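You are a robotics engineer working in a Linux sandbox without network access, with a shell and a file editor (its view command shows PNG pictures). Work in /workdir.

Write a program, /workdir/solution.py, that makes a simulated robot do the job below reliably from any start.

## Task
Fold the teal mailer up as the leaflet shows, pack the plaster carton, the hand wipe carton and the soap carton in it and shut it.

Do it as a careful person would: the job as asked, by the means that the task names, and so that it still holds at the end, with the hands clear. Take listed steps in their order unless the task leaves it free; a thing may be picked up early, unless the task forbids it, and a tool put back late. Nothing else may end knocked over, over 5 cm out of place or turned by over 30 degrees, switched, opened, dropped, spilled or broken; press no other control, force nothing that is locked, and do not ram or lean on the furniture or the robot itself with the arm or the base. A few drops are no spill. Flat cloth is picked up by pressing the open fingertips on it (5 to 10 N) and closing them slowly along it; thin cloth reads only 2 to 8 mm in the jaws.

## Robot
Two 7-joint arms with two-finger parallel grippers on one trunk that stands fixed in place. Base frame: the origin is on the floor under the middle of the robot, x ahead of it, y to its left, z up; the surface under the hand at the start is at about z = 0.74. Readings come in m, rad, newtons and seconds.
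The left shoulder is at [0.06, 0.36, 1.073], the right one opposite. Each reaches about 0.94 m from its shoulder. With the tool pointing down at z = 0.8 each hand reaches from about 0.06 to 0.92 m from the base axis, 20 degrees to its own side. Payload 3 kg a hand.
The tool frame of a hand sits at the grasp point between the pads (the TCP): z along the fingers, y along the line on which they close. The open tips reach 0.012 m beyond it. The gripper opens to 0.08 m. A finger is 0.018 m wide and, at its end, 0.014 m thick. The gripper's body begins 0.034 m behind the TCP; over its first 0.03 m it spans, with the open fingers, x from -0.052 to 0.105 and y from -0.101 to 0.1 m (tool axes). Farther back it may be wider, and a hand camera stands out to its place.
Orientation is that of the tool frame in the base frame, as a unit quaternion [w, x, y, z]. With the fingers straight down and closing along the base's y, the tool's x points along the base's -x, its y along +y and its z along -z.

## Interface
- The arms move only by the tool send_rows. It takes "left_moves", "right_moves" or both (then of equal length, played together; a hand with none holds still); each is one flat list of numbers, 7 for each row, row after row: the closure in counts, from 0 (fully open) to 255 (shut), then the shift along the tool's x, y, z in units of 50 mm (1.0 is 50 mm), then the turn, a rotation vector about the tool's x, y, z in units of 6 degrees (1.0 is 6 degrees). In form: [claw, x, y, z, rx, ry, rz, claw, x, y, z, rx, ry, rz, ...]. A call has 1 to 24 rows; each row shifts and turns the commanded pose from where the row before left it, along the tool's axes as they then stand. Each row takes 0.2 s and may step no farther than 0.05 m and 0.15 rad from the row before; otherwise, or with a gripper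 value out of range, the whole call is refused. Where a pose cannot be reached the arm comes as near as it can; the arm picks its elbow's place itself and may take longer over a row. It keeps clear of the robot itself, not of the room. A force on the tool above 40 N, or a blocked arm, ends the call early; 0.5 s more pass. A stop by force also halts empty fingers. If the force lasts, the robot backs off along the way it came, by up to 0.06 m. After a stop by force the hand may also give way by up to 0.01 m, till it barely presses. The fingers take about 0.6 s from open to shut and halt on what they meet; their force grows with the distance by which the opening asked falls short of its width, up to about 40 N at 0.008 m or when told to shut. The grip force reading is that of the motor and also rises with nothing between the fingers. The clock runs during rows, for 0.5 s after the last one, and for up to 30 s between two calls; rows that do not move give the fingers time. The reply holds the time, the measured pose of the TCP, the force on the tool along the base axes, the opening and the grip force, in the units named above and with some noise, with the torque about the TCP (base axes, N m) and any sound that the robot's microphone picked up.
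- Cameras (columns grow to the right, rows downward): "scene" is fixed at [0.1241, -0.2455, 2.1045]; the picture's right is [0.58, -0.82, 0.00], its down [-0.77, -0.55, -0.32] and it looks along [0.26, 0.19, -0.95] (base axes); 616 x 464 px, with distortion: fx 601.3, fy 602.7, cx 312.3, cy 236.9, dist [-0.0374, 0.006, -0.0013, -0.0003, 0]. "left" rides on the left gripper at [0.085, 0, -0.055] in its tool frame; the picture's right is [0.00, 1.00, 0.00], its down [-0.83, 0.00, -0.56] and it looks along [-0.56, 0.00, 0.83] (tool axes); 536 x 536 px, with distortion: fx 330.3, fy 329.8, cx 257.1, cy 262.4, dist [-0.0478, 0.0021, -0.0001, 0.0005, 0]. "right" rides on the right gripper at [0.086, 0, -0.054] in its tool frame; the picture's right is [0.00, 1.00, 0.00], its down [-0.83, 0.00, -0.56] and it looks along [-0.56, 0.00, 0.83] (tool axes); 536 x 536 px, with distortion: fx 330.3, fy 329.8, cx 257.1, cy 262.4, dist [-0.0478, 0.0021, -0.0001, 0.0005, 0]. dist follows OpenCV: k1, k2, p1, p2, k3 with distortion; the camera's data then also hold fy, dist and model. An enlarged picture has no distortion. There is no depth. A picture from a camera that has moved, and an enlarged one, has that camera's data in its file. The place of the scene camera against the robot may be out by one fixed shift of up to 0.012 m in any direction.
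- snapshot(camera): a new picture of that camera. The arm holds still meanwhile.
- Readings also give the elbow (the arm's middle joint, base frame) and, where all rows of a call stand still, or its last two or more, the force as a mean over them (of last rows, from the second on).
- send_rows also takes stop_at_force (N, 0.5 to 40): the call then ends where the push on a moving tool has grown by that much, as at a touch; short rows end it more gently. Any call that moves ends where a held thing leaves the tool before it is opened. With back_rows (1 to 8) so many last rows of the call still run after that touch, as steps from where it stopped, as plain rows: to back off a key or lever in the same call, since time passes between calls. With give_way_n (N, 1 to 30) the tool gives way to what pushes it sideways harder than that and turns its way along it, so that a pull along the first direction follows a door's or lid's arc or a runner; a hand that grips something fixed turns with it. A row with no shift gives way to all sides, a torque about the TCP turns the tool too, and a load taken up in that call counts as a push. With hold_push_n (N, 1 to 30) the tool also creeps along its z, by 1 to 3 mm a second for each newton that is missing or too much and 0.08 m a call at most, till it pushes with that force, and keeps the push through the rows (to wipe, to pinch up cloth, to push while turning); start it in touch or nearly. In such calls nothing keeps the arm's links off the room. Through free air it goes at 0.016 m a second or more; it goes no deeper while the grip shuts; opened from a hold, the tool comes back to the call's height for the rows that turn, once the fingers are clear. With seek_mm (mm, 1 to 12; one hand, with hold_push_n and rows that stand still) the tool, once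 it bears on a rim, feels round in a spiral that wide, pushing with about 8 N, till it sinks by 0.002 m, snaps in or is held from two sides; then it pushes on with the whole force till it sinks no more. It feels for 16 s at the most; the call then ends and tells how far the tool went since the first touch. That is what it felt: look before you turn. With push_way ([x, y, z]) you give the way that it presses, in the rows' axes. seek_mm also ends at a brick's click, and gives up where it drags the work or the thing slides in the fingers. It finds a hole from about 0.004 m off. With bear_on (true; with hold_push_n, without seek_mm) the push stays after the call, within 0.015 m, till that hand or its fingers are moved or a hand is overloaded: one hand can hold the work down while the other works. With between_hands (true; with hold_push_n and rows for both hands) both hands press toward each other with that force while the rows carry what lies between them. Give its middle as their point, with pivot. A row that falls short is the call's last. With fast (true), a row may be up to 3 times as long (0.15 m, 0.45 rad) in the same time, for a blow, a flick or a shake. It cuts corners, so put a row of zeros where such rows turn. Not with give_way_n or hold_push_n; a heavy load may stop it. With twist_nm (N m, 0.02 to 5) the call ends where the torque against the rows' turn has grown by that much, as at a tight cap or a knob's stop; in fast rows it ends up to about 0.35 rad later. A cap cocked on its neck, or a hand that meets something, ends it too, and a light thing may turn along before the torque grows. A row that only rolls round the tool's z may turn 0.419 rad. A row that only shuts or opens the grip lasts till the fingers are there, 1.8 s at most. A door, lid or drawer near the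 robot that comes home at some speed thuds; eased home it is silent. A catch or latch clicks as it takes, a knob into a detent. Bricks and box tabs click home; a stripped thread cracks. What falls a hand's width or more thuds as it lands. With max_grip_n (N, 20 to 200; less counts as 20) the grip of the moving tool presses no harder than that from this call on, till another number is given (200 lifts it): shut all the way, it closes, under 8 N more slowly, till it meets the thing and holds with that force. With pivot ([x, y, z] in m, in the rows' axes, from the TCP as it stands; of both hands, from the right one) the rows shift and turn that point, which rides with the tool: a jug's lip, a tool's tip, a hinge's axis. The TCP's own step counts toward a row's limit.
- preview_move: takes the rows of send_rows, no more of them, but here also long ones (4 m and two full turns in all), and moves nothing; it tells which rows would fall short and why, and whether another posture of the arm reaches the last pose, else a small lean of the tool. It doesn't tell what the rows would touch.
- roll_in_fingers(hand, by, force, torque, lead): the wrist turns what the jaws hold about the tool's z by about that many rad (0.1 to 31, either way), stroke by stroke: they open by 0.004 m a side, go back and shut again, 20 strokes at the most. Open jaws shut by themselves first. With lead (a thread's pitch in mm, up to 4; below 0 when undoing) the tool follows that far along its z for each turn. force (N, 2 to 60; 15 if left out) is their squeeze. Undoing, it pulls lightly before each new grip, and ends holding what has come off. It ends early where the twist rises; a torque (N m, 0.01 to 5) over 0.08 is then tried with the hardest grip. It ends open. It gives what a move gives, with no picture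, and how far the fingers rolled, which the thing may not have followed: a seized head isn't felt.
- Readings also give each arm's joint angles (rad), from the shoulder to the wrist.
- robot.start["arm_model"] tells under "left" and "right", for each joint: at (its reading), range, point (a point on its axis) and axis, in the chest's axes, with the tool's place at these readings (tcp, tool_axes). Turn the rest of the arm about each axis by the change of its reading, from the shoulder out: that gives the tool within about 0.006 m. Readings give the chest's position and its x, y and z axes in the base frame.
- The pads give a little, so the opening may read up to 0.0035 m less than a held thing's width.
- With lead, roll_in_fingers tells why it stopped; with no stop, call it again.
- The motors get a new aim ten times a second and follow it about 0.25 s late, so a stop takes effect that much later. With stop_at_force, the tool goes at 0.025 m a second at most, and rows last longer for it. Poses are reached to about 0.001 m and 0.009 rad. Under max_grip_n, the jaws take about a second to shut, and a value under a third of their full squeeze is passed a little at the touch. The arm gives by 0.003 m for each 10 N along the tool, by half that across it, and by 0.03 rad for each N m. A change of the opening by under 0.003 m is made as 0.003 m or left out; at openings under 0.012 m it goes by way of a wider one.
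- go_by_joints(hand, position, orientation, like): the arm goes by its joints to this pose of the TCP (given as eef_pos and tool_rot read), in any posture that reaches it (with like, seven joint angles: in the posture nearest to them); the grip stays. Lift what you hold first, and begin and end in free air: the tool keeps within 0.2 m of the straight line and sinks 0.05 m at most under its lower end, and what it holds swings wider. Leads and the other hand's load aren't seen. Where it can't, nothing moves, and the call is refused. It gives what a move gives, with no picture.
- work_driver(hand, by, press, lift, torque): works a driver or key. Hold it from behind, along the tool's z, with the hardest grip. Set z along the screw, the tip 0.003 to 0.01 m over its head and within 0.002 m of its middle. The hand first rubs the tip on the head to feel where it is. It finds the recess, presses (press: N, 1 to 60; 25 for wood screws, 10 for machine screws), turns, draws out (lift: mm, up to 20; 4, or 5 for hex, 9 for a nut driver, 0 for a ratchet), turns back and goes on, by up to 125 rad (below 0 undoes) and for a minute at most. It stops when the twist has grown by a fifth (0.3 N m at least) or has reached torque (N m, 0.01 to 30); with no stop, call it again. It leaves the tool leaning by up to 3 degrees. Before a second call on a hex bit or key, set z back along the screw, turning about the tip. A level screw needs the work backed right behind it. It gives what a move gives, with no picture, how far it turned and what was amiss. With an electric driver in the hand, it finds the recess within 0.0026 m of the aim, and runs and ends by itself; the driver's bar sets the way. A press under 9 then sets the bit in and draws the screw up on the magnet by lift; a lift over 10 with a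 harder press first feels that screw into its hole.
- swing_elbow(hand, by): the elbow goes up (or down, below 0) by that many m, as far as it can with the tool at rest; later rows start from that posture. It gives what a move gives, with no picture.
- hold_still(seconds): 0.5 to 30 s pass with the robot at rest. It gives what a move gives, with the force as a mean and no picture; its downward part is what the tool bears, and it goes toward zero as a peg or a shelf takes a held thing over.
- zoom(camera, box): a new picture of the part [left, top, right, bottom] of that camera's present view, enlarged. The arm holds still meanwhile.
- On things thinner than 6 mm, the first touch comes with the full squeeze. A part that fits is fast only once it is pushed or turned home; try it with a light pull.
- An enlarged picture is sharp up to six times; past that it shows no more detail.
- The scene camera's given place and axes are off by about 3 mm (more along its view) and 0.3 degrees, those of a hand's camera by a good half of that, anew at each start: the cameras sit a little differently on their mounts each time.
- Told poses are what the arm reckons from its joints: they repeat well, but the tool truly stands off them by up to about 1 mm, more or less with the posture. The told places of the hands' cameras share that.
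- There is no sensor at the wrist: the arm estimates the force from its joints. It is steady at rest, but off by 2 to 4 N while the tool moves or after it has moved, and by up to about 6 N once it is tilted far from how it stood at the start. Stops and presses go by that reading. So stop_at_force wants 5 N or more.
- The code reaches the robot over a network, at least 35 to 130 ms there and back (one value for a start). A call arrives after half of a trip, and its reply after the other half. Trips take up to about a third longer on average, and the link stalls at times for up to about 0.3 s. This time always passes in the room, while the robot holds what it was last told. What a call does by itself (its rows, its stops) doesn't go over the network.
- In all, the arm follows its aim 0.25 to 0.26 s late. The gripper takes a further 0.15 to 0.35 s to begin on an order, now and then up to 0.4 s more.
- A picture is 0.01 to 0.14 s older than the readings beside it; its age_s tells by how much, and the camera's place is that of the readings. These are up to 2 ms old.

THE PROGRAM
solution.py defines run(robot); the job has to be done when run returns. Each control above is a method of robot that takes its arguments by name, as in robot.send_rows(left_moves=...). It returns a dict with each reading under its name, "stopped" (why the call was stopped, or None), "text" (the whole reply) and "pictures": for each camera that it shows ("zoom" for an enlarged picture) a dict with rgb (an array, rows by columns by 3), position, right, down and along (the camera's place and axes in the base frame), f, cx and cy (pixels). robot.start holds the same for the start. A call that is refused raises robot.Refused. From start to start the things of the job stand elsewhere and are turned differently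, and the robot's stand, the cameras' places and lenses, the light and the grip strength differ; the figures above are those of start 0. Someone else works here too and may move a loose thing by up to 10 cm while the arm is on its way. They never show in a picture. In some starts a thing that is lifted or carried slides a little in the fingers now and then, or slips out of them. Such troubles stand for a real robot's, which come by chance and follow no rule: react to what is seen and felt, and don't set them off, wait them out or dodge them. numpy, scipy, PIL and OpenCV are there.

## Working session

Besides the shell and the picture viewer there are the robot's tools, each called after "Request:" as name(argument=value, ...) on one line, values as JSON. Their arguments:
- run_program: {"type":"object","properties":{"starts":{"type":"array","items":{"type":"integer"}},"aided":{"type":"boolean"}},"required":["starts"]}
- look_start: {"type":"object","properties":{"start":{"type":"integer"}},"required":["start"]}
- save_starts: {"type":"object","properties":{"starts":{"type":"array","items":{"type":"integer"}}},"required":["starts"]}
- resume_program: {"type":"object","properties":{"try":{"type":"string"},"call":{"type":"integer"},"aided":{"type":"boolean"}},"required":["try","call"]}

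Start 0 reads:
clock: 0.0
left_eef_pos: [0.408, 0.0491, 1.0808]
left_tool_rot: [0.001, 0.0, 1.0, -0.001]
left_contact_force: [0.0, 0.0, 0.0]
left_wrist_torque: [0.0, 0.0, 0.0]
left_opening: 0.08
left_grasp_force: 0.0
left_joint angles: [0.552, -0.253, 0.168, 2.321, 0.047, 1.068, 0.691]
left_elbow: [0.0518, 0.3479, 1.399]
right_eef_pos: [0.4412, -0.3984, 1.0269]
right_tool_rot: [0.0, -0.001, 1.0, 0.0]
right_contact_force: [0.0, 0.0, 0.0]
right_wrist_torque: [0.0, 0.0, 0.0]
right_opening: 0.08
right_grasp_force: 0.0
right_joint angles: [-0.117, -0.452, 0.016, 2.653, 0.009, 0.941, -0.108]
right_elbow: [-0.0032, -0.3509, 1.3931]
chest position: [-0.0002, 0.0001, 1.073]
chest axes: [[1.0, 0.0004, 0.0], [-0.0004, 1.0, 0.0], [0.0, 0.0, 1.0]]
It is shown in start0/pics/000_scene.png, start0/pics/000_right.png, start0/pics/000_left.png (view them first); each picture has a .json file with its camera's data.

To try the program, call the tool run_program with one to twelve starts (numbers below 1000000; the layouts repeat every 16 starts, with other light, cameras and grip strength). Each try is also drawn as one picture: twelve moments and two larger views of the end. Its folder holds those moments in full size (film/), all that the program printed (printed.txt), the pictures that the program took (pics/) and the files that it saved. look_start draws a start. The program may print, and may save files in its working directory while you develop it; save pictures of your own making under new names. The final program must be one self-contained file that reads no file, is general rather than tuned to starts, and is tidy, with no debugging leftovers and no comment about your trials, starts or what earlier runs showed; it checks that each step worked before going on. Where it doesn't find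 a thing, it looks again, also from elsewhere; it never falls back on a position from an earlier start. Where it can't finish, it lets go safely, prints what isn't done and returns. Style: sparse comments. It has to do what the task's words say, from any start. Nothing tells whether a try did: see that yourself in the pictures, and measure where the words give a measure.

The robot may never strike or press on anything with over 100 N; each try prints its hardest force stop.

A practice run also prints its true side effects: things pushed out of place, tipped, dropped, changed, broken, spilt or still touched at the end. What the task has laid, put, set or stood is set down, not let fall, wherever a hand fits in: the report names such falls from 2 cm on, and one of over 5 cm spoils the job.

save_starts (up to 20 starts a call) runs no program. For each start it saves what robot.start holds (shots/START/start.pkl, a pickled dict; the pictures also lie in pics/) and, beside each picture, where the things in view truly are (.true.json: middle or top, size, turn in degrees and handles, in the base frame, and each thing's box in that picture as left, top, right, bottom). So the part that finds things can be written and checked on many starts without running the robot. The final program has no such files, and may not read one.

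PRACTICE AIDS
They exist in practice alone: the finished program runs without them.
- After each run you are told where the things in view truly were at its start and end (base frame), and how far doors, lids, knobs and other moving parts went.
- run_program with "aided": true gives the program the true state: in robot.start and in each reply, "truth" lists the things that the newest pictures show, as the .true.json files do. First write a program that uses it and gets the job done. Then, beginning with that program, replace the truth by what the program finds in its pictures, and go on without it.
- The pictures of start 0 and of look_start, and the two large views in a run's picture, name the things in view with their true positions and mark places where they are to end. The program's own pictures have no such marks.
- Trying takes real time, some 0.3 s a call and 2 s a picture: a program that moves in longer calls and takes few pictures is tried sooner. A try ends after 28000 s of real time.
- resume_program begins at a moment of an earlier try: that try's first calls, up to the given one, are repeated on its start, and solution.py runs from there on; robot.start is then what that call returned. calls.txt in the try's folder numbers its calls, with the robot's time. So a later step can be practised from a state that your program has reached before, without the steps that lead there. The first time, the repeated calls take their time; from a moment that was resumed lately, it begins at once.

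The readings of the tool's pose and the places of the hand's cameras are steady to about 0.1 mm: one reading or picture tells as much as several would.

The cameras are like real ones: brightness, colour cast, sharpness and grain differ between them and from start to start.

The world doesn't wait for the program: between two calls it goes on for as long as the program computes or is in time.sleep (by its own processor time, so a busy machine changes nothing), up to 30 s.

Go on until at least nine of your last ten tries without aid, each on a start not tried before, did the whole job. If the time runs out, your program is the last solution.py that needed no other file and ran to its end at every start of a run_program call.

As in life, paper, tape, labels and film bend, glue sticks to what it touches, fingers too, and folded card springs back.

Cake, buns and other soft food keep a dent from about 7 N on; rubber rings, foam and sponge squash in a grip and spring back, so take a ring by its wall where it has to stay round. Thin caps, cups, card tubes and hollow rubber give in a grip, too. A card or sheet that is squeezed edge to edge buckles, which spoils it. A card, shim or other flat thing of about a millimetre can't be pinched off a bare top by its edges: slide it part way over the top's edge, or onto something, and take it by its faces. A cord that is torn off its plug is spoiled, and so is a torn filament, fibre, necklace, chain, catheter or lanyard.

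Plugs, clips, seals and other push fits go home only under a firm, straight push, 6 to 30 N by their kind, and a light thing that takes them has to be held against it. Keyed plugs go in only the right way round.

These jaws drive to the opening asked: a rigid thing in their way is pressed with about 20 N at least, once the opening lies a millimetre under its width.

```bash
cd /workdir && ls -laR . | head -50 && cat start0/pics/*.json; nproc; free -g; python3 -c "import numpy, scipy, cv2, PIL; print(numpy.__version__, scipy.__version__, cv2.__version__, PIL.__version__)"; python3 --version
```

```text
.:
total 16
drwxr-xr-x  4 agent agent 4096 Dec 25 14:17 .
drwxr-xr-x 22 root  root  4096 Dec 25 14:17 ..
drwxr-xr-x  2 agent agent 4096 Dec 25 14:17 pics
drwxr-xr-x  3 agent agent 4096 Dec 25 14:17 start0

./pics:
total 8
drwxr-xr-x 2 agent agent 4096 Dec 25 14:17 .
drwxr-xr-x 4 agent agent 4096 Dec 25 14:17 ..

./start0:
total 12
drwxr-xr-x 3 agent agent 4096 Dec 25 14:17 .
drwxr-xr-x 4 agent agent 4096 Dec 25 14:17 ..
drwxr-xr-x 2 agent agent 4096 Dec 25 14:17 pics

./start0/pics:
total 1120
drwxr-xr-x 2 agent agent   4096 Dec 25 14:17 .
drwxr-xr-x 3 agent agent   4096 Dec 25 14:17 ..
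-rw-r--r-- 1 agent agent    276 Jan  1  1970 000_left.json
-rw-r--r-- 1 agent agent 345087 Jan  1  1970 000_left.png
-rw-r--r-- 1 agent agent    272 Jan  1  1970 000_right.json
-rw-r--r-- 1 agent agent 378934 Jan  1  1970 000_right.png
-rw-r--r-- 1 agent agent    277 Jan  1  1970 000_scene.json
-rw-r--r-- 1 agent agent 394293 Jan  1  1970 000_scene.png
{"position": [0.3233, 0.0501, 1.1345], "right": [-0.0011, 1.0, -0.0009], "down": [0.8263, 0.0014, 0.5633], "along": [0.5633, -0.0001, -0.8263], "f": 330.3, "cx": 257.1, "cy": 262.4, "fy": 329.8, "dist": [-0.0478, 0.0021, -0.0001, 0.0005, 0], "model": "radial", "age_s": 0.032}{"position": [0.3548, -0.3996, 1.0806], "right": [-0.0026, 1.0, 0.0], "down": [0.8276, 0.0022, 0.5613], "along": [0.5613, 0.0014, -0.8276], "f": 330.3, "cx": 257.1, "cy": 262.4, "fy": 329.8, "dist": [-0.0478, 0.0021, -0.0001, 0.0005, 0], "model": "radial", "age_s": 0.053}{"position": [0.1241, -0.2455, 2.1045], "right": [0.5786, -0.8156, 0.0], "down": [-0.7721, -0.5478, -0.3221], "along": [0.2627, 0.1864, -0.9467], "f": 601.3, "cx": 312.3, "cy": 236.9, "fy": 602.7, "dist": [-0.0374, 0.006, -0.0013, -0.0003, 0], "model": "radial", "age_s": 0.05}2
               total        used        free      shared  buff/cache   available
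Mem:               3           0           3           0           0           3
Swap:              0           0           0
2.3.5 1.16.1 4.12.0 12.3.0
Python 3.13.15
```

View /workdir/start0/pics/000_scene.png

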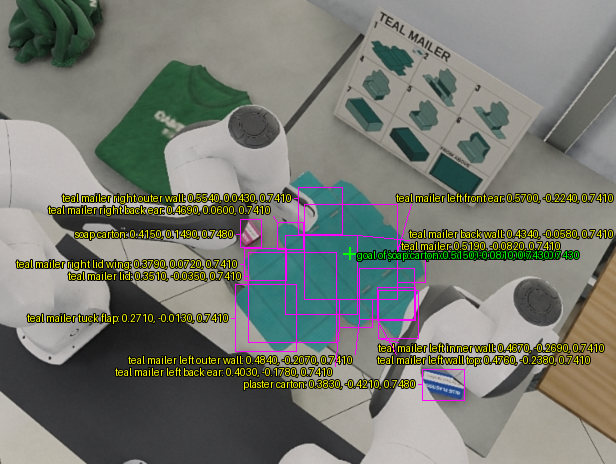

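View /workdir/start0/pics/000_right.png

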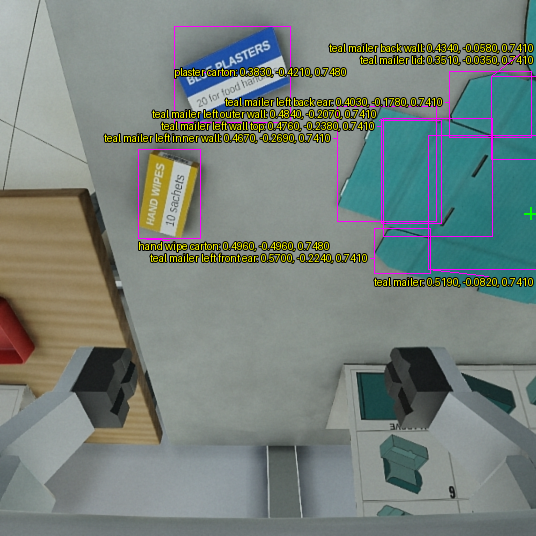

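View /workdir/start0/pics/000_left.png

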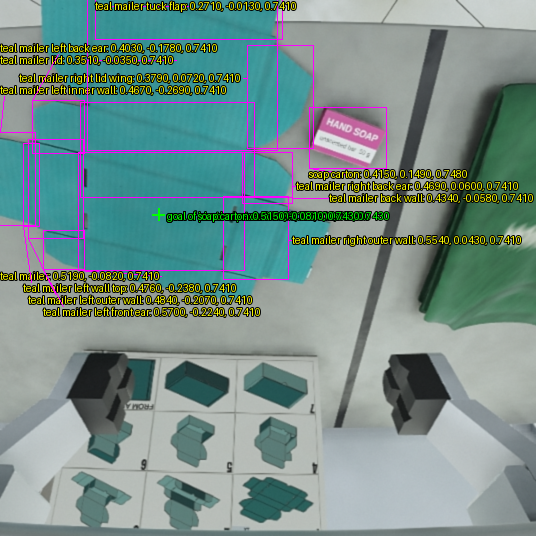

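Request:
save_starts(starts=[0,1,2,3,4,5,6,7,8,9,10,11,12,13,14,15])

```text
shots/0: start.pkl, pics/000_scene.true.json, pics/000_right.true.json, pics/000_left.true.json
shots/1: start.pkl, pics/000_scene.true.json, pics/000_right.true.json, pics/000_left.true.json
shots/2: start.pkl, pics/000_scene.true.json, pics/000_right.true.json, pics/000_left.true.json
shots/3: start.pkl, pics/000_scene.true.json, pics/000_right.true.json, pics/000_left.true.json
shots/4: start.pkl, pics/000_scene.true.json, pics/000_right.true.json, pics/000_left.true.json
shots/5: start.pkl, pics/000_scene.true.json, pics/000_right.true.json, pics/000_left.true.json
shots/6: start.pkl, pics/000_scene.true.json, pics/000_right.true.json, pics/000_left.true.json
shots/7: start.pkl, pics/000_scene.true.json, pics/000_right.true.json, pics/000_left.true.json
shots/8: start.pkl, pics/000_scene.true.json, pics/000_right.true.json, pics/000_left.true.json
shots/9: start.pkl, pics/000_scene.true.json, pics/000_right.true.json, pics/000_left.true.json
shots/10: start.pkl, pics/000_scene.true.json, pics/000_right.true.json, pics/000_left.true.json
shots/11: start.pkl, pics/000_scene.true.json, pics/000_right.true.json, pics/000_left.true.json
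shots/12: start.pkl, pics/000_scene.true.json, pics/000_right.true.json, pics/000_left.true.json
shots/13: start.pkl, pics/000_scene.true.json, pics/000_right.true.json, pics/000_left.true.json
shots/14: start.pkl, pics/000_scene.true.json, pics/000_right.true.json, pics/000_left.true.json
shots/15: start.pkl, pics/000_scene.true.json, pics/000_right.true.json, pics/000_left.true.json
```

```bash
cd /workdir && cat > solution.py <<'EOF'
import numpy as np, pickle
from PIL import Image
def run(robot):
    s = robot.start
    print({k: (v if k not in ('pictures',) else list(v)) for k, v in s.items()})
    for name, box in [('leaf', [330, 5, 550, 200]), ('leaf1', [360, 25, 465, 110]), ('leaf2', [420, 60, 525, 145]), ('leaf3', [335, 85, 440, 165]), ('leaf4', [400, 110, 505, 195]), ('blank', [225, 160, 435, 360])]:
        r = robot.zoom(camera='scene', box=box)
        print(r['text'])
        Image.fromarray(r['pictures']['zoom']['rgb']).save(name + '.png')
EOF
```

```text
(no output)
```

Request:
run_program(starts=[0], aided=true)

```text
start 0: the program ran to its end; ended at 2 s after 6 calls; force stops 0; side effects: none; picture: runs/002_start0/film.png
truly, at the start (base frame, m): teal mailer middle [0.519, -0.082, 0.741], turned 75.0 degrees; plaster carton middle [0.383, -0.421, 0.748], turned 111.0 degrees; teal mailer inside top [0.515, -0.081, 0.743], turned 75.0 degrees; hand wipe carton middle [0.496, -0.496, 0.748], turned 161.0 degrees; soap carton middle [0.415, 0.149, 0.748], turned 72.0 degrees; teal mailer left inner wall middle [0.467, -0.269, 0.741], turned to 0.0 degrees (shut 90.0, open 0.0); teal mailer left wall top middle [0.476, -0.238, 0.741], turned to 0.0 degrees (shut 90.0, open 0.0); teal mailer right lid wing middle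 [0.379, 0.072, 0.741], turned to 0.0 degrees (shut 90.0, open 0.0); teal mailer right back ear middle [0.469, 0.06, 0.741], turned to 0.0 degrees (shut 90.0, open 0.0); teal mailer left outer wall middle [0.484, -0.207, 0.741], turned to -0.0 degrees (shut 90.0, open 0.0); teal mailer lid middle [0.351, -0.035, 0.741], turned to -0.0 degrees (shut 90.0, open 0.0); teal mailer back wall middle [0.434, -0.058, 0.741], turned to -0.0 degrees (shut 90.0, open 0.0); teal mailer left front ear middle [0.57, -0.224, 0.741], turned to -0.0 degrees (shut 90.0, open 0.0); teal mailer left back ear middle [0.403, -0.178, 0.741], turned to 0.0 degrees (shut 90.0, open 0.0); teal mailer right outer wall middle [0.554, 0.043, 0.741], turned to -0.0 degrees (shut 90.0, open 0.0); teal mailer tuck flap middle [0.271, -0.013, 0.741], turned to -0.0 degrees (shut 90.0, open 0.0)
truly, at the end (base frame, m): teal mailer middle [0.519, -0.082, 0.741], turned 75.0 degrees; plaster carton middle [0.383, -0.421, 0.748], turned 111.0 degrees; teal mailer inside top [0.515, -0.081, 0.743], turned 75.0 degrees; hand wipe carton middle [0.496, -0.496, 0.748], turned 161.0 degrees; soap carton middle [0.415, 0.149, 0.748], turned 72.0 degrees; teal mailer left inner wall middle [0.467, -0.269, 0.741], turned to 0.0 degrees (shut 90.0, open 0.0); teal mailer left wall top middle [0.476, -0.238, 0.741], turned to 0.0 degrees (shut 90.0, open 0.0); teal mailer right lid wing middle [0.379, 0.072, 0.741], turned to 0.0 degrees (shut 90.0, open 0.0); teal mailer right back ear middle [0.469, 0.06, 0.741], turned to 0.0 degrees (shut 90.0, open 0.0); teal mailer left outer wall middle [0.484, -0.207, 0.741], turned to -0.0 degrees (shut 90.0, open 0.0); teal mailer lid middle [0.351, -0.035, 0.741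], turned to -0.0 degrees (shut 90.0, open 0.0); teal mailer back wall middle [0.434, -0.058, 0.741], turned to -0.0 degrees (shut 90.0, open 0.0); teal mailer left front ear middle [0.57, -0.224, 0.741], turned to -0.0 degrees (shut 90.0, open 0.0); teal mailer left back ear middle [0.403, -0.178, 0.741], turned to 0.0 degrees (shut 90.0, open 0.0); teal mailer right outer wall middle [0.554, 0.043, 0.741], turned to -0.0 degrees (shut 90.0, open 0.0); teal mailer tuck flap middle [0.271, -0.013, 0.741], turned to -0.0 degrees (shut 90.0, open 0.0)
truly, parts that move: teal mailer left inner wall turns from 90 (shut) to 0 (open) degrees: 0 at the start, 0 to 0 on the way, 0 at the end; teal mailer left wall top turns from 90 (shut) to 0 (open) degrees: 0 at the start, 0 to 0 on the way, 0 at the end; teal mailer right lid wing turns from 90 (shut) to 0 (open) degrees: 0 at the start, 0 to 0 on the way, 0 at the end; teal mailer right back ear turns from 90 (shut) to 0 (open) degrees: 0 at the start, 0 to 0 on the way, 0 at the end; teal mailer left outer wall turns from 90 (shut) to 0 (open) degrees: -0 at the start, -0 to -0 on the way, -0 at the end; teal mailer lid turns from 90 (shut) to 0 (open) degrees: -0 at the start, -0 to -0 on the way, -0 at the end; teal mailer back wall turns from 90 (shut) to 0 (open) degrees: -0 at the start, -0 to -0 on the way, -0 at the end; teal mailer left front ear turns from 90 (shut) to 0 (open) degrees: -0 at the start, -0 to -0 on the way, -0 at the end
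, -0.178, 0.741], 'handles': [[0.401, -0.199, 0.741]], 'moves': 'turns', 'axis': [-0.96, 0.27, 0.0], 'pivot': [0.408, -0.152, 0.741], 'now': 0.0, 'shut_open': [90.0, 0.0]}, {'name': 'teal mailer right outer wall', 'centre': [0.554, 0.043, 0.741], 'moves': 'turns', 'axis': [0.96, -0.27, 0.0], 'pivot': [0.546, 0.015, 0.741], 'now': -0.0, 'shut_open': [90.0, 0.0]}, {'name': 'teal mailer tuck flap', 'centre': [0.271, -0.013, 0.741], 'handles': [[0.254, -0.009, 0.741]], 'moves': 'turns', 'axis': [0.27, 0.96, 0.0], 'pivot': [0.296, -0.02, 0.741], 'now': -0.0, 'shut_open': [90.0, 0.0]}], 'pictures': ['scene', 'right', 'left'], 'arm_model': {'left': {'at': [0.55152, -0.25325, 0.16842, 2.32129, 0.04765, 1.06867, 0.69202], 'range': [[-2.86234, 2.86234], [-1.72788, 1.72788], [-2.86234, 2.86234], [0.10472, 3.03687], [-2.86234, 2.86234], [-0.57596, 3.12414], [-3.64774, 2.07694]], 'point': [[0.06, 0.36, 0.0], [0.06, 0.36, 0.0], [-0.0074, 0.4015, 0.3059], [0.0524, 0.3485, 0.3263], [0.3398, 0.1053, 0.2145], [0.3398, 0.1053, 0.2145], [0.4078, 0.049, 0.1076]], 'axis': [[0.0, 0.0, -1.0], [0.524, 0.8517, 0.0], [0.2134, -0.1313, -0.9681], [0.6548, 0.7546, 0.042], [-0.6758, 0.5597, 0.4795], [0.6379, 0.7701, 0.0002], [-0.0016, 0.0011, 1.0]], 'slides': [False, False, False, False, False, False, False], 'tcp': [0.4079, 0.0489, 0.0076], 'tool_axes': [[-1.0, -0.0002, -0.0016], [-0.0002, 1.0, -0.0011], [0.0016, -0.0011, -1.0]]}, 'right': {'at': [-0.11606, -0.45187, 0.01553, 2.65273, 0.00785, 0.94126, -0.10856], 'range': [[-2.86234, 2.86234], [-1.72788, 1.72788], [-2.86234, 2.86234], [0.10472, 3.03687], [-2.86234, 2.86234], [-0.57596, 3.12414], [-3.64774, 2.07694]], 'point': [[0.06, -0.36, 0.0], [0.06, -0.36, 0.0], [-0.0771, -0.344, 0.2843], [-0.0032, -0.3513, 0.3203], [0.3537, -0.389, 0.1607], [0.3537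, -0.389, 0.1607], [0.4411, -0.3984, 0.0537]], 'axis': [[0.0, 0.0, 1.0], [0.1158, 0.9933, 0.0], [-0.4338, 0.0506, 0.8996], [0.102, 0.9948, -0.0068], [0.8034, -0.0864, -0.5891], [0.1066, 0.9943, -0.0004], [-0.0005, -0.0003, -1.0]], 'slides': [False, False, False, False, False, False, False], 'tcp': [0.4411, -0.3985, -0.0463], 'tool_axes': [[-1.0, -0.0018, 0.0005], [-0.0018, 1.0, -0.0003], [-0.0005, -0.0003, -1.0]]}}}
2.35 times; it has an f, cx and cy of its own
5.38 times; it has an f, cx and cy of its own
5.39 times; it has an f, cx and cy of its own
5.76 times; it has an f, cx and cy of its own
5.41 times; it has an f, cx and cy of its own
2.31 times; it has an f, cx and cy of its own
```

```bash
cd /workdir && ls -R runs | head -60; python3 -c "
import json
for c in ['scene','left','right']:
    d=json.load(open(f'shots/0/pics/000_{c}.true.json'))
    print(c)
    for t in (d if isinstance(d,list) else d.get('things',d)): print('  ',t)
"
```

```text
runs:
002_start0

runs/002_start0:
blank.png
calls.txt
film
film.png
leaf.png
leaf1.png
leaf2.png
leaf3.png
leaf4.png
pics
printed.txt
solution.py

runs/002_start0/film:
00_0s.png
01_0s.png
02_0s.png
03_0s.png
04_0s.png
05_0s.png
06_2s.png
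07_2s.png
08_2s.png
09_2s.png
10_2s.png
11_2s.png

runs/002_start0/pics:
000_left.json
000_left.png
000_right.json
000_right.png
000_scene.json
000_scene.png
001_zoom.json
001_zoom.png
002_zoom.json
002_zoom.png
003_zoom.json
003_zoom.png
004_zoom.json
004_zoom.png
005_zoom.json
005_zoom.png
006_zoom.json
006_zoom.png
scene
   {'name': 'teal mailer', 'centre': [0.519, -0.082, 0.741], 'size': [0.201, 0.118, 0.003], 'yaw': 75.0, 'tilt': 0, 'foot_top_z': [0.74, 0.743], 'box': [304, 204, 397, 299]}
   {'name': 'plaster carton', 'centre': [0.383, -0.421, 0.748], 'size': [0.09, 0.046, 0.017], 'yaw': 111.0, 'tilt': 0, 'foot_top_z': [0.74, 0.757], 'box': [422, 369, 464, 400]}
   {'name': 'teal mailer inside', 'top': [0.515, -0.081, 0.743], 'size': [0.157, 0.091], 'yaw': 75.0}
   {'name': 'hand wipe carton', 'centre': [0.496, -0.496, 0.748], 'size': [0.085, 0.048, 0.017], 'yaw': 161.0, 'tilt': 0, 'foot_top_z': [0.74, 0.757]}
   {'name': 'soap carton', 'centre': [0.415, 0.149, 0.748], 'size': [0.072, 0.044, 0.017], 'yaw': 72.0, 'tilt': 0, 'foot_top_z': [0.74, 0.757], 'box': [240, 219, 261, 247]}
   {'name': 'teal mailer left inner wall', 'centre': [0.467, -0.269, 0.741], 'handles': [[0.462, -0.289, 0.741]], 'moves': 'turns', 'axis': [-0.96, 0.27, 0.0], 'pivot': [0.475, -0.242, 0.741], 'now': 0.0, 'shut_open': [90.0, 0.0], 'box': [378, 290, 418, 338]}
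   {'name': 'teal mailer left wall top', 'centre': [0.476, -0.238, 0.741], 'moves': 'turns', 'axis': [-0.96, 0.27, 0.0], 'pivot': [0.477, -0.235, 0.741], 'now': 0.0, 'shut_open': [90.0, 0.0], 'box': [377, 287, 415, 320]}
   {'name': 'teal mailer right lid wing', 'centre': [0.379, 0.072, 0.741], 'handles': [[0.373, 0.094, 0.741]], 'moves': 'turns', 'axis': [0.96, -0.27, 0.0], 'pivot': [0.376, 0.05, 0.741], 'now': 0.0, 'shut_open': [90.0, 0.0], 'box': [244, 248, 286, 280]}
   {'name': 'teal mailer right back ear', 'centre': [0.469, 0.06, 0.741], 'handles': [[0.478, 0.079, 0.741]], 'moves': 'turns', 'axis': [0.96, -0.27, 0.0], 'pivot': [0.46, 0.036, 0.741], 'now': 0.0, 'shut_open': [90.0, 0.0], 'box': [277, 222, 303, 249]}
   {'name': 'teal mailer left outer wall', 'centre': [0.484, -0.207, 0.741], 'moves': 'turns', 'axis': [-0.96, 0.27, 0.0], 'pivot': [0.492, -0.179, 0.741], 'now': -0.0, 'shut_open': [90.0, 0.0], 'box': [359, 268, 414, 319]}
   {'name': 'teal mailer lid', 'centre': [0.351, -0.035, 0.741], 'moves': 'turns', 'axis': [0.27, 0.96, 0.0], 'pivot': [0.406, -0.051, 0.741], 'now': -0.0, 'shut_open': [90.0, 0.0], 'box': [248, 252, 336, 342]}
   {'name': 'teal mailer back wall', 'centre': [0.434, -0.058, 0.741], 'moves': 'turns', 'axis': [0.27, 0.96, 0.0], 'pivot': [0.462, -0.066, 0.741], 'now': -0.0, 'shut_open': [90.0, 0.0], 'box': [285, 235, 357, 314]}
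   {'name': 'teal mailer left front ear', 'centre': [0.57, -0.224, 0.741], 'handles': [[0.56, -0.243, 0.741]], 'moves': 'turns', 'axis': [-0.96, 0.27, 0.0], 'pivot': [0.579, -0.2, 0.741], 'now': -0.0, 'shut_open': [90.0, 0.0], 'box': [397, 252, 425, 282]}
   {'name': 'teal mailer left back ear', 'centre': [0.403, -0.178, 0.741], 'handles': [[0.401, -0.199, 0.741]], 'moves': 'turns', 'axis': [-0.96, 0.27, 0.0], 'pivot': [0.408, -0.152, 0.741], 'now': 0.0, 'shut_open': [90.0, 0.0], 'box': [339, 299, 372, 327]}
   {'name': 'teal mailer right outer wall', 'centre': [0.554, 0.043, 0.741], 'moves': 'turns', 'axis': [0.96, -0.27, 0.0], 'pivot': [0.546, 0.015, 0.741], 'now': -0.0, 'shut_open': [90.0, 0.0], 'box': [298, 187, 342, 234]}
   {'name': 'teal mailer tuck flap', 'centre': [0.271, -0.013, 0.741], 'handles': [[0.254, -0.009, 0.741]], 'moves': 'turns', 'axis': [0.27, 0.96, 0.0], 'pivot': [0.296, -0.02, 0.741], 'now': -0.0, 'shut_open': [90.0, 0.0], 'box': [235, 284, 296, 351]}
left
   {'name': 'teal mailer', 'centre': [0.519, -0.082, 0.741], 'size': [0.201, 0.118, 0.003], 'yaw': 75.0, 'tilt': 0, 'foot_top_z': [0.74, 0.743], 'box': [78, 152, 244, 270]}
   {'name': 'plaster carton', 'centre': [0.383, -0.421, 0.748], 'size': [0.09, 0.046, 0.017], 'yaw': 111.0, 'tilt': 0, 'foot_top_z': [0.74, 0.757]}
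   {'name': 'teal mailer inside', 'top': [0.515, -0.081, 0.743], 'size': [0.157, 0.091], 'yaw': 75.0}
   {'name': 'hand wipe carton', 'centre': [0.496, -0.496, 0.748], 'size': [0.085, 0.048, 0.017], 'yaw': 161.0, 'tilt': 0, 'foot_top_z': [0.74, 0.757]}
   {'name': 'soap carton', 'centre': [0.415, 0.149, 0.748], 'size': [0.072, 0.044, 0.017], 'yaw': 72.0, 'tilt': 0, 'foot_top_z': [0.74, 0.757], 'box': [309, 107, 386, 168]}
   {'name': 'teal mailer left inner wall', 'centre': [0.467, -0.269, 0.741], 'handles': [[0.462, -0.289, 0.741]], 'moves': 'turns', 'axis': [-0.96, 0.27, 0.0], 'pivot': [0.475, -0.242, 0.741], 'now': 0.0, 'shut_open': [90.0, 0.0], 'box': [-26, 132, 35, 225]}
   {'name': 'teal mailer left wall top', 'centre': [0.476, -0.238, 0.741], 'moves': 'turns', 'axis': [-0.96, 0.27, 0.0], 'pivot': [0.477, -0.235, 0.741], 'now': 0.0, 'shut_open': [90.0, 0.0], 'box': [23, 143, 39, 226]}
   {'name': 'teal mailer right lid wing', 'centre': [0.379, 0.072, 0.741], 'handles': [[0.373, 0.094, 0.741]], 'moves': 'turns', 'axis': [0.96, -0.27, 0.0], 'pivot': [0.376, 0.05, 0.741], 'now': 0.0, 'shut_open': [90.0, 0.0], 'box': [247, 45, 313, 148]}
   {'name': 'teal mailer right back ear', 'centre': [0.469, 0.06, 0.741], 'handles': [[0.478, 0.079, 0.741]], 'moves': 'turns', 'axis': [0.96, -0.27, 0.0], 'pivot': [0.46, 0.036, 0.741], 'now': 0.0, 'shut_open': [90.0, 0.0], 'box': [242, 152, 292, 203]}
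   {'name': 'teal mailer left outer wall', 'centre': [0.484, -0.207, 0.741], 'moves': 'turns', 'axis': [-0.96, 0.27, 0.0], 'pivot': [0.492, -0.179, 0.741], 'now': -0.0, 'shut_open': [90.0, 0.0], 'box': [28, 139, 83, 238]}
   {'name': 'teal mailer lid', 'centre': [0.351, -0.035, 0.741], 'moves': 'turns', 'axis': [0.27, 0.96, 0.0], 'pivot': [0.406, -0.051, 0.741], 'now': -0.0, 'shut_open': [90.0, 0.0], 'box': [87, -24, 277, 150]}
   {'name': 'teal mailer back wall', 'centre': [0.434, -0.058, 0.741], 'moves': 'turns', 'axis': [0.27, 0.96, 0.0], 'pivot': [0.462, -0.066, 0.741], 'now': -0.0, 'shut_open': [90.0, 0.0], 'box': [80, 102, 254, 197]}
   {'name': 'teal mailer left front ear', 'centre': [0.57, -0.224, 0.741], 'handles': [[0.56, -0.243, 0.741]], 'moves': 'turns', 'axis': [-0.96, 0.27, 0.0], 'pivot': [0.579, -0.2, 0.741], 'now': -0.0, 'shut_open': [90.0, 0.0], 'box': [43, 230, 84, 269]}
   {'name': 'teal mailer left back ear', 'centre': [0.403, -0.178, 0.741], 'handles': [[0.401, -0.199, 0.741]], 'moves': 'turns', 'axis': [-0.96, 0.27, 0.0], 'pivot': [0.408, -0.152, 0.741], 'now': 0.0, 'shut_open': [90.0, 0.0], 'box': [32, 100, 84, 153]}
   {'name': 'teal mailer right outer wall', 'centre': [0.554, 0.043, 0.741], 'moves': 'turns', 'axis': [0.96, -0.27, 0.0], 'pivot': [0.546, 0.015, 0.741], 'now': -0.0, 'shut_open': [90.0, 0.0], 'box': [223, 196, 288, 279]}
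   {'name': 'teal mailer tuck flap', 'centre': [0.271, -0.013, 0.741], 'handles': [[0.254, -0.009, 0.741]], 'moves': 'turns', 'axis': [0.27, 0.96, 0.0], 'pivot': [0.296, -0.02, 0.741], 'now': -0.0, 'shut_open': [90.0, 0.0], 'box': [95, -28, 282, 39]}
right
   {'name': 'teal mailer', 'centre': [0.519, -0.082, 0.741], 'size': [0.201, 0.118, 0.003], 'yaw': 75.0, 'tilt': 0, 'foot_top_z': [0.74, 0.743], 'box': [428, 135, 548, 269]}
   {'name': 'plaster carton', 'centre': [0.383, -0.421, 0.748], 'size': [0.09, 0.046, 0.017], 'yaw': 111.0, 'tilt': 0, 'foot_top_z': [0.74, 0.757], 'box': [174, 26, 290, 122]}
   {'name': 'teal mailer inside', 'top': [0.515, -0.081, 0.743], 'size': [0.157, 0.091], 'yaw': 75.0}
   {'name': 'hand wipe carton', 'centre': [0.496, -0.496, 0.748], 'size': [0.085, 0.048, 0.017], 'yaw': 161.0, 'tilt': 0, 'foot_top_z': [0.74, 0.757], 'box': [138, 149, 200, 238]}
   {'name': 'soap carton', 'centre': [0.415, 0.149, 0.748], 'size': [0.072, 0.044, 0.017], 'yaw': 72.0, 'tilt': 0, 'foot_top_z': [0.74, 0.757]}
   {'name': 'teal mailer left inner wall', 'centre': [0.467, -0.269, 0.741], 'handles': [[0.462, -0.289, 0.741]], 'moves': 'turns', 'axis': [-0.96, 0.27, 0.0], 'pivot': [0.475, -0.242, 0.741], 'now': 0.0, 'shut_open': [90.0, 0.0], 'box': [337, 106, 436, 221]}
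   {'name': 'teal mailer left wall top', 'centre': [0.476, -0.238, 0.741], 'moves': 'turns', 'axis': [-0.96, 0.27, 0.0], 'pivot': [0.477, -0.235, 0.741], 'now': 0.0, 'shut_open': [90.0, 0.0], 'box': [381, 120, 441, 223]}
   {'name': 'teal mailer right lid wing', 'centre': [0.379, 0.072, 0.741], 'handles': [[0.373, 0.094, 0.741]], 'moves': 'turns', 'axis': [0.96, -0.27, 0.0], 'pivot': [0.376, 0.05, 0.741], 'now': 0.0, 'shut_open': [90.0, 0.0]}
   {'name': 'teal mailer right back ear', 'centre': [0.469, 0.06, 0.741], 'handles': [[0.478, 0.079, 0.741]], 'moves': 'turns', 'axis': [0.96, -0.27, 0.0], 'pivot': [0.46, 0.036, 0.741], 'now': 0.0, 'shut_open': [90.0, 0.0]}
   {'name': 'teal mailer left outer wall', 'centre': [0.484, -0.207, 0.741], 'moves': 'turns', 'axis': [-0.96, 0.27, 0.0], 'pivot': [0.492, -0.179, 0.741], 'now': -0.0, 'shut_open': [90.0, 0.0], 'box': [383, 118, 492, 236]}
   {'name': 'teal mailer lid', 'centre': [0.351, -0.035, 0.741], 'moves': 'turns', 'axis': [0.27, 0.96, 0.0], 'pivot': [0.406, -0.051, 0.741], 'now': -0.0, 'shut_open': [90.0, 0.0], 'box': [536, 72, 544, 85]}
   {'name': 'teal mailer back wall', 'centre': [0.434, -0.058, 0.741], 'moves': 'turns', 'axis': [0.27, 0.96, 0.0], 'pivot': [0.462, -0.066, 0.741], 'now': -0.0, 'shut_open': [90.0, 0.0], 'box': [491, 76, 547, 159]}
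   {'name': 'teal mailer left front ear', 'centre': [0.57, -0.224, 0.741], 'handles': [[0.56, -0.243, 0.741]], 'moves': 'turns', 'axis': [-0.96, 0.27, 0.0], 'pivot': [0.579, -0.2, 0.741], 'now': -0.0, 'shut_open': [90.0, 0.0], 'box': [374, 228, 430, 273]}
   {'name': 'teal mailer left back ear', 'centre': [0.403, -0.178, 0.741], 'handles': [[0.401, -0.199, 0.741]], 'moves': 'turns', 'axis': [-0.96, 0.27, 0.0], 'pivot': [0.408, -0.152, 0.741], 'now': 0.0, 'shut_open': [90.0, 0.0], 'box': [449, 71, 531, 137]}
   {'name': 'teal mailer right outer wall', 'centre': [0.554, 0.043, 0.741], 'moves': 'turns', 'axis': [0.96, -0.27, 0.0], 'pivot': [0.546, 0.015, 0.741], 'now': -0.0, 'shut_open': [90.0, 0.0]}
   {'name': 'teal mailer tuck flap', 'centre': [0.271, -0.013, 0.741], 'handles': [[0.254, -0.009, 0.741]], 'moves': 'turns', 'axis': [0.27, 0.96, 0.0], 'pivot': [0.296, -0.02, 0.741], 'now': -0.0, 'shut_open': [90.0, 0.0]}
```

View /workdir/runs/002_start0/film.png

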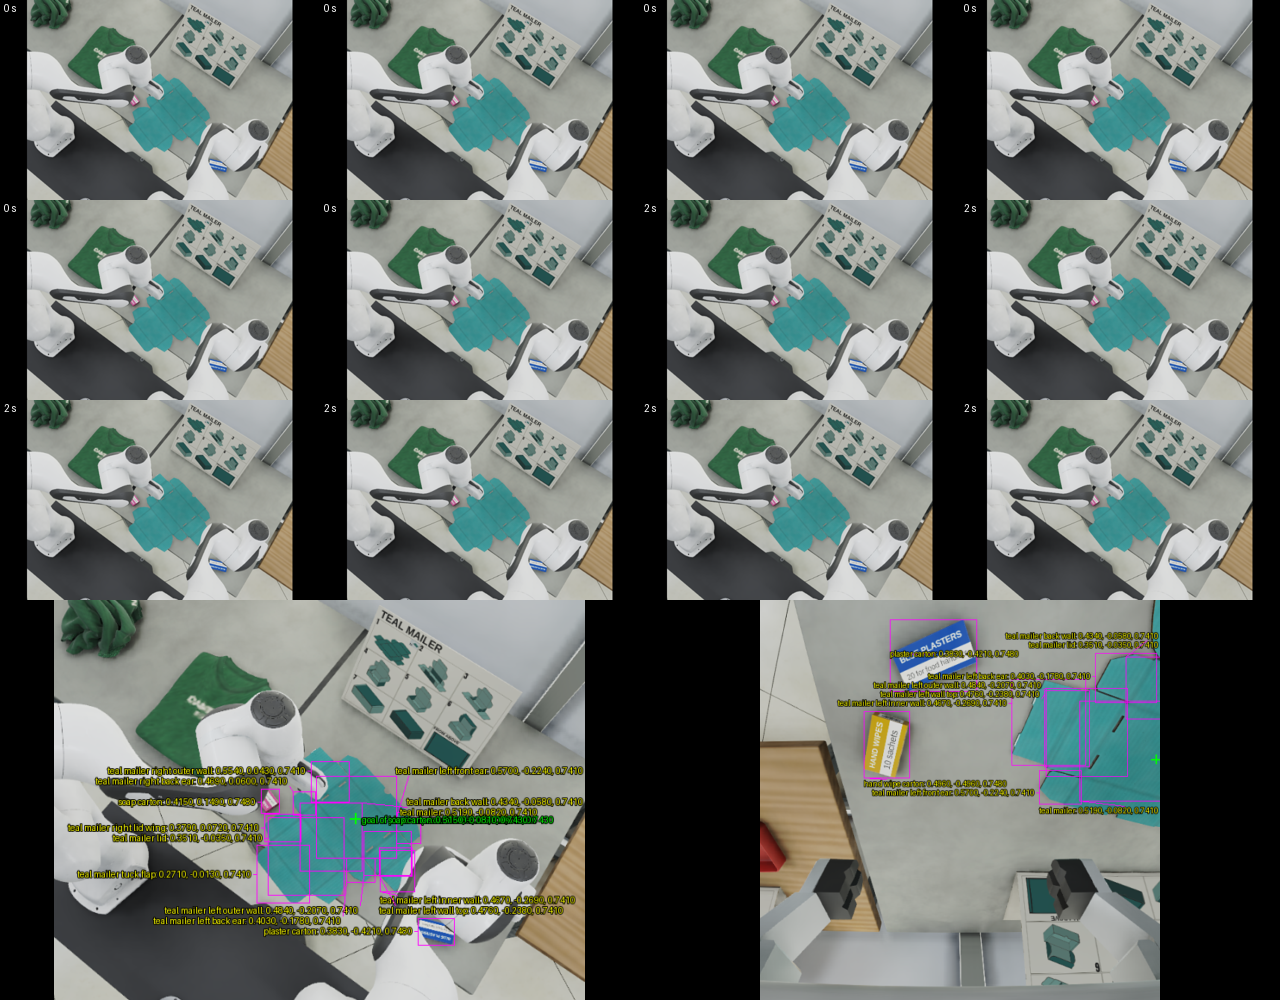

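View /workdir/runs/002_start0/leaf.png

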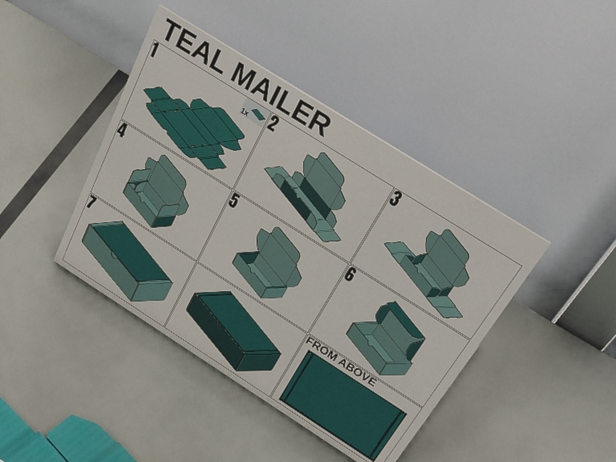

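View /workdir/runs/002_start0/leaf1.png

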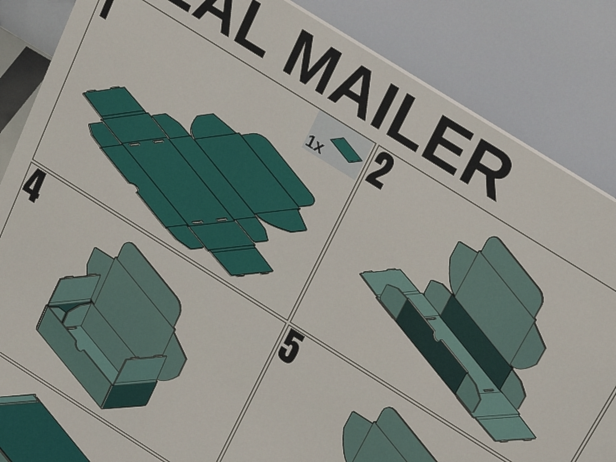

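View /workdir/runs/002_start0/blank.png

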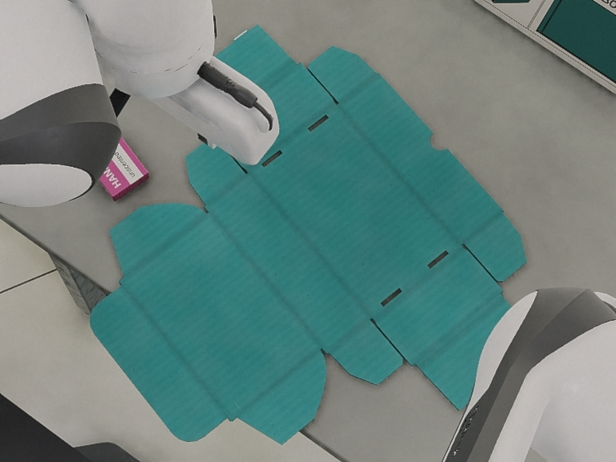

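```bash
cd /workdir && mkdir -p tmp && cat > tools_montage.py <<'EOF'
import sys
from PIL import Image, ImageDraw
def montage(files, out, cols=3, w=None, labels=None):
    ims=[Image.open(f).convert('RGB') if isinstance(f,str) else f for f in files]
    if w: ims=[i.resize((w,int(i.height*w/i.width)),Image.LANCZOS) for i in ims]
    W=max(i.width for i in ims); H=max(i.height for i in ims)
    rows=(len(ims)+cols-1)//cols
    M=Image.new('RGB',(W*cols,H*rows))
    d=ImageDraw.Draw(M)
    for k,i in enumerate(ims):
        M.paste(i,((k%cols)*W,(k//cols)*H))
        l=labels[k] if labels else (files[k].split('/')[-1] if isinstance(files[k],str) else str(k))
        d.rectangle([(k%cols)*W,(k//cols)*H,(k%cols)*W+7*len(l)+4,(k//cols)*H+13],fill='black')
        d.text(((k%cols)*W+2,(k//cols)*H+1),l,fill='yellow')
    M.save(out)
if __name__=='__main__':
    montage(sys.argv[4:], sys.argv[1], int(sys.argv[2]), int(sys.argv[3]) or None)
EOF
python3 -c "
from tools_montage import montage
montage([f'shots/{i}/pics/000_scene.png' for i in range(0,8)],'tmp/a.png',3,520,[str(i) for i in range(8)])
montage([f'shots/{i}/pics/000_scene.png' for i in range(8,16)],'tmp/b.png',3,520,[str(i) for i in range(8,16)])
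"
python3 -c "
import json,pickle,numpy as np
for s in range(16):
    T={}
    for c in ['scene','left','right']:
        d=json.load(open(f'shots/{s}/pics/000_{c}.true.json'))
        for t in d: T[t['name']]=t
    st=pickle.load(open(f'shots/{s}/start.pkl','rb'))
    print(s, 'L',st['left_eef_pos'],'R',st['right_eef_pos'], 'chest', st['chest position'] if 'chest position' in st else None)
    for n,t in T.items():
        if 'size' in t: print('    ',n,t.get('centre',t.get('top')),t['size'],t['yaw'])
    print('     lid', T.get('teal mailer lid',{}).get('centre'))
print(st.keys())
"
```

```text
Traceback (most recent call last):
  File "<string>", line 7, in <module>
    for t in d: T[t['name']]=t
                  ~^^^^^^^^
TypeError: string indices must be integers, not 'str'
```

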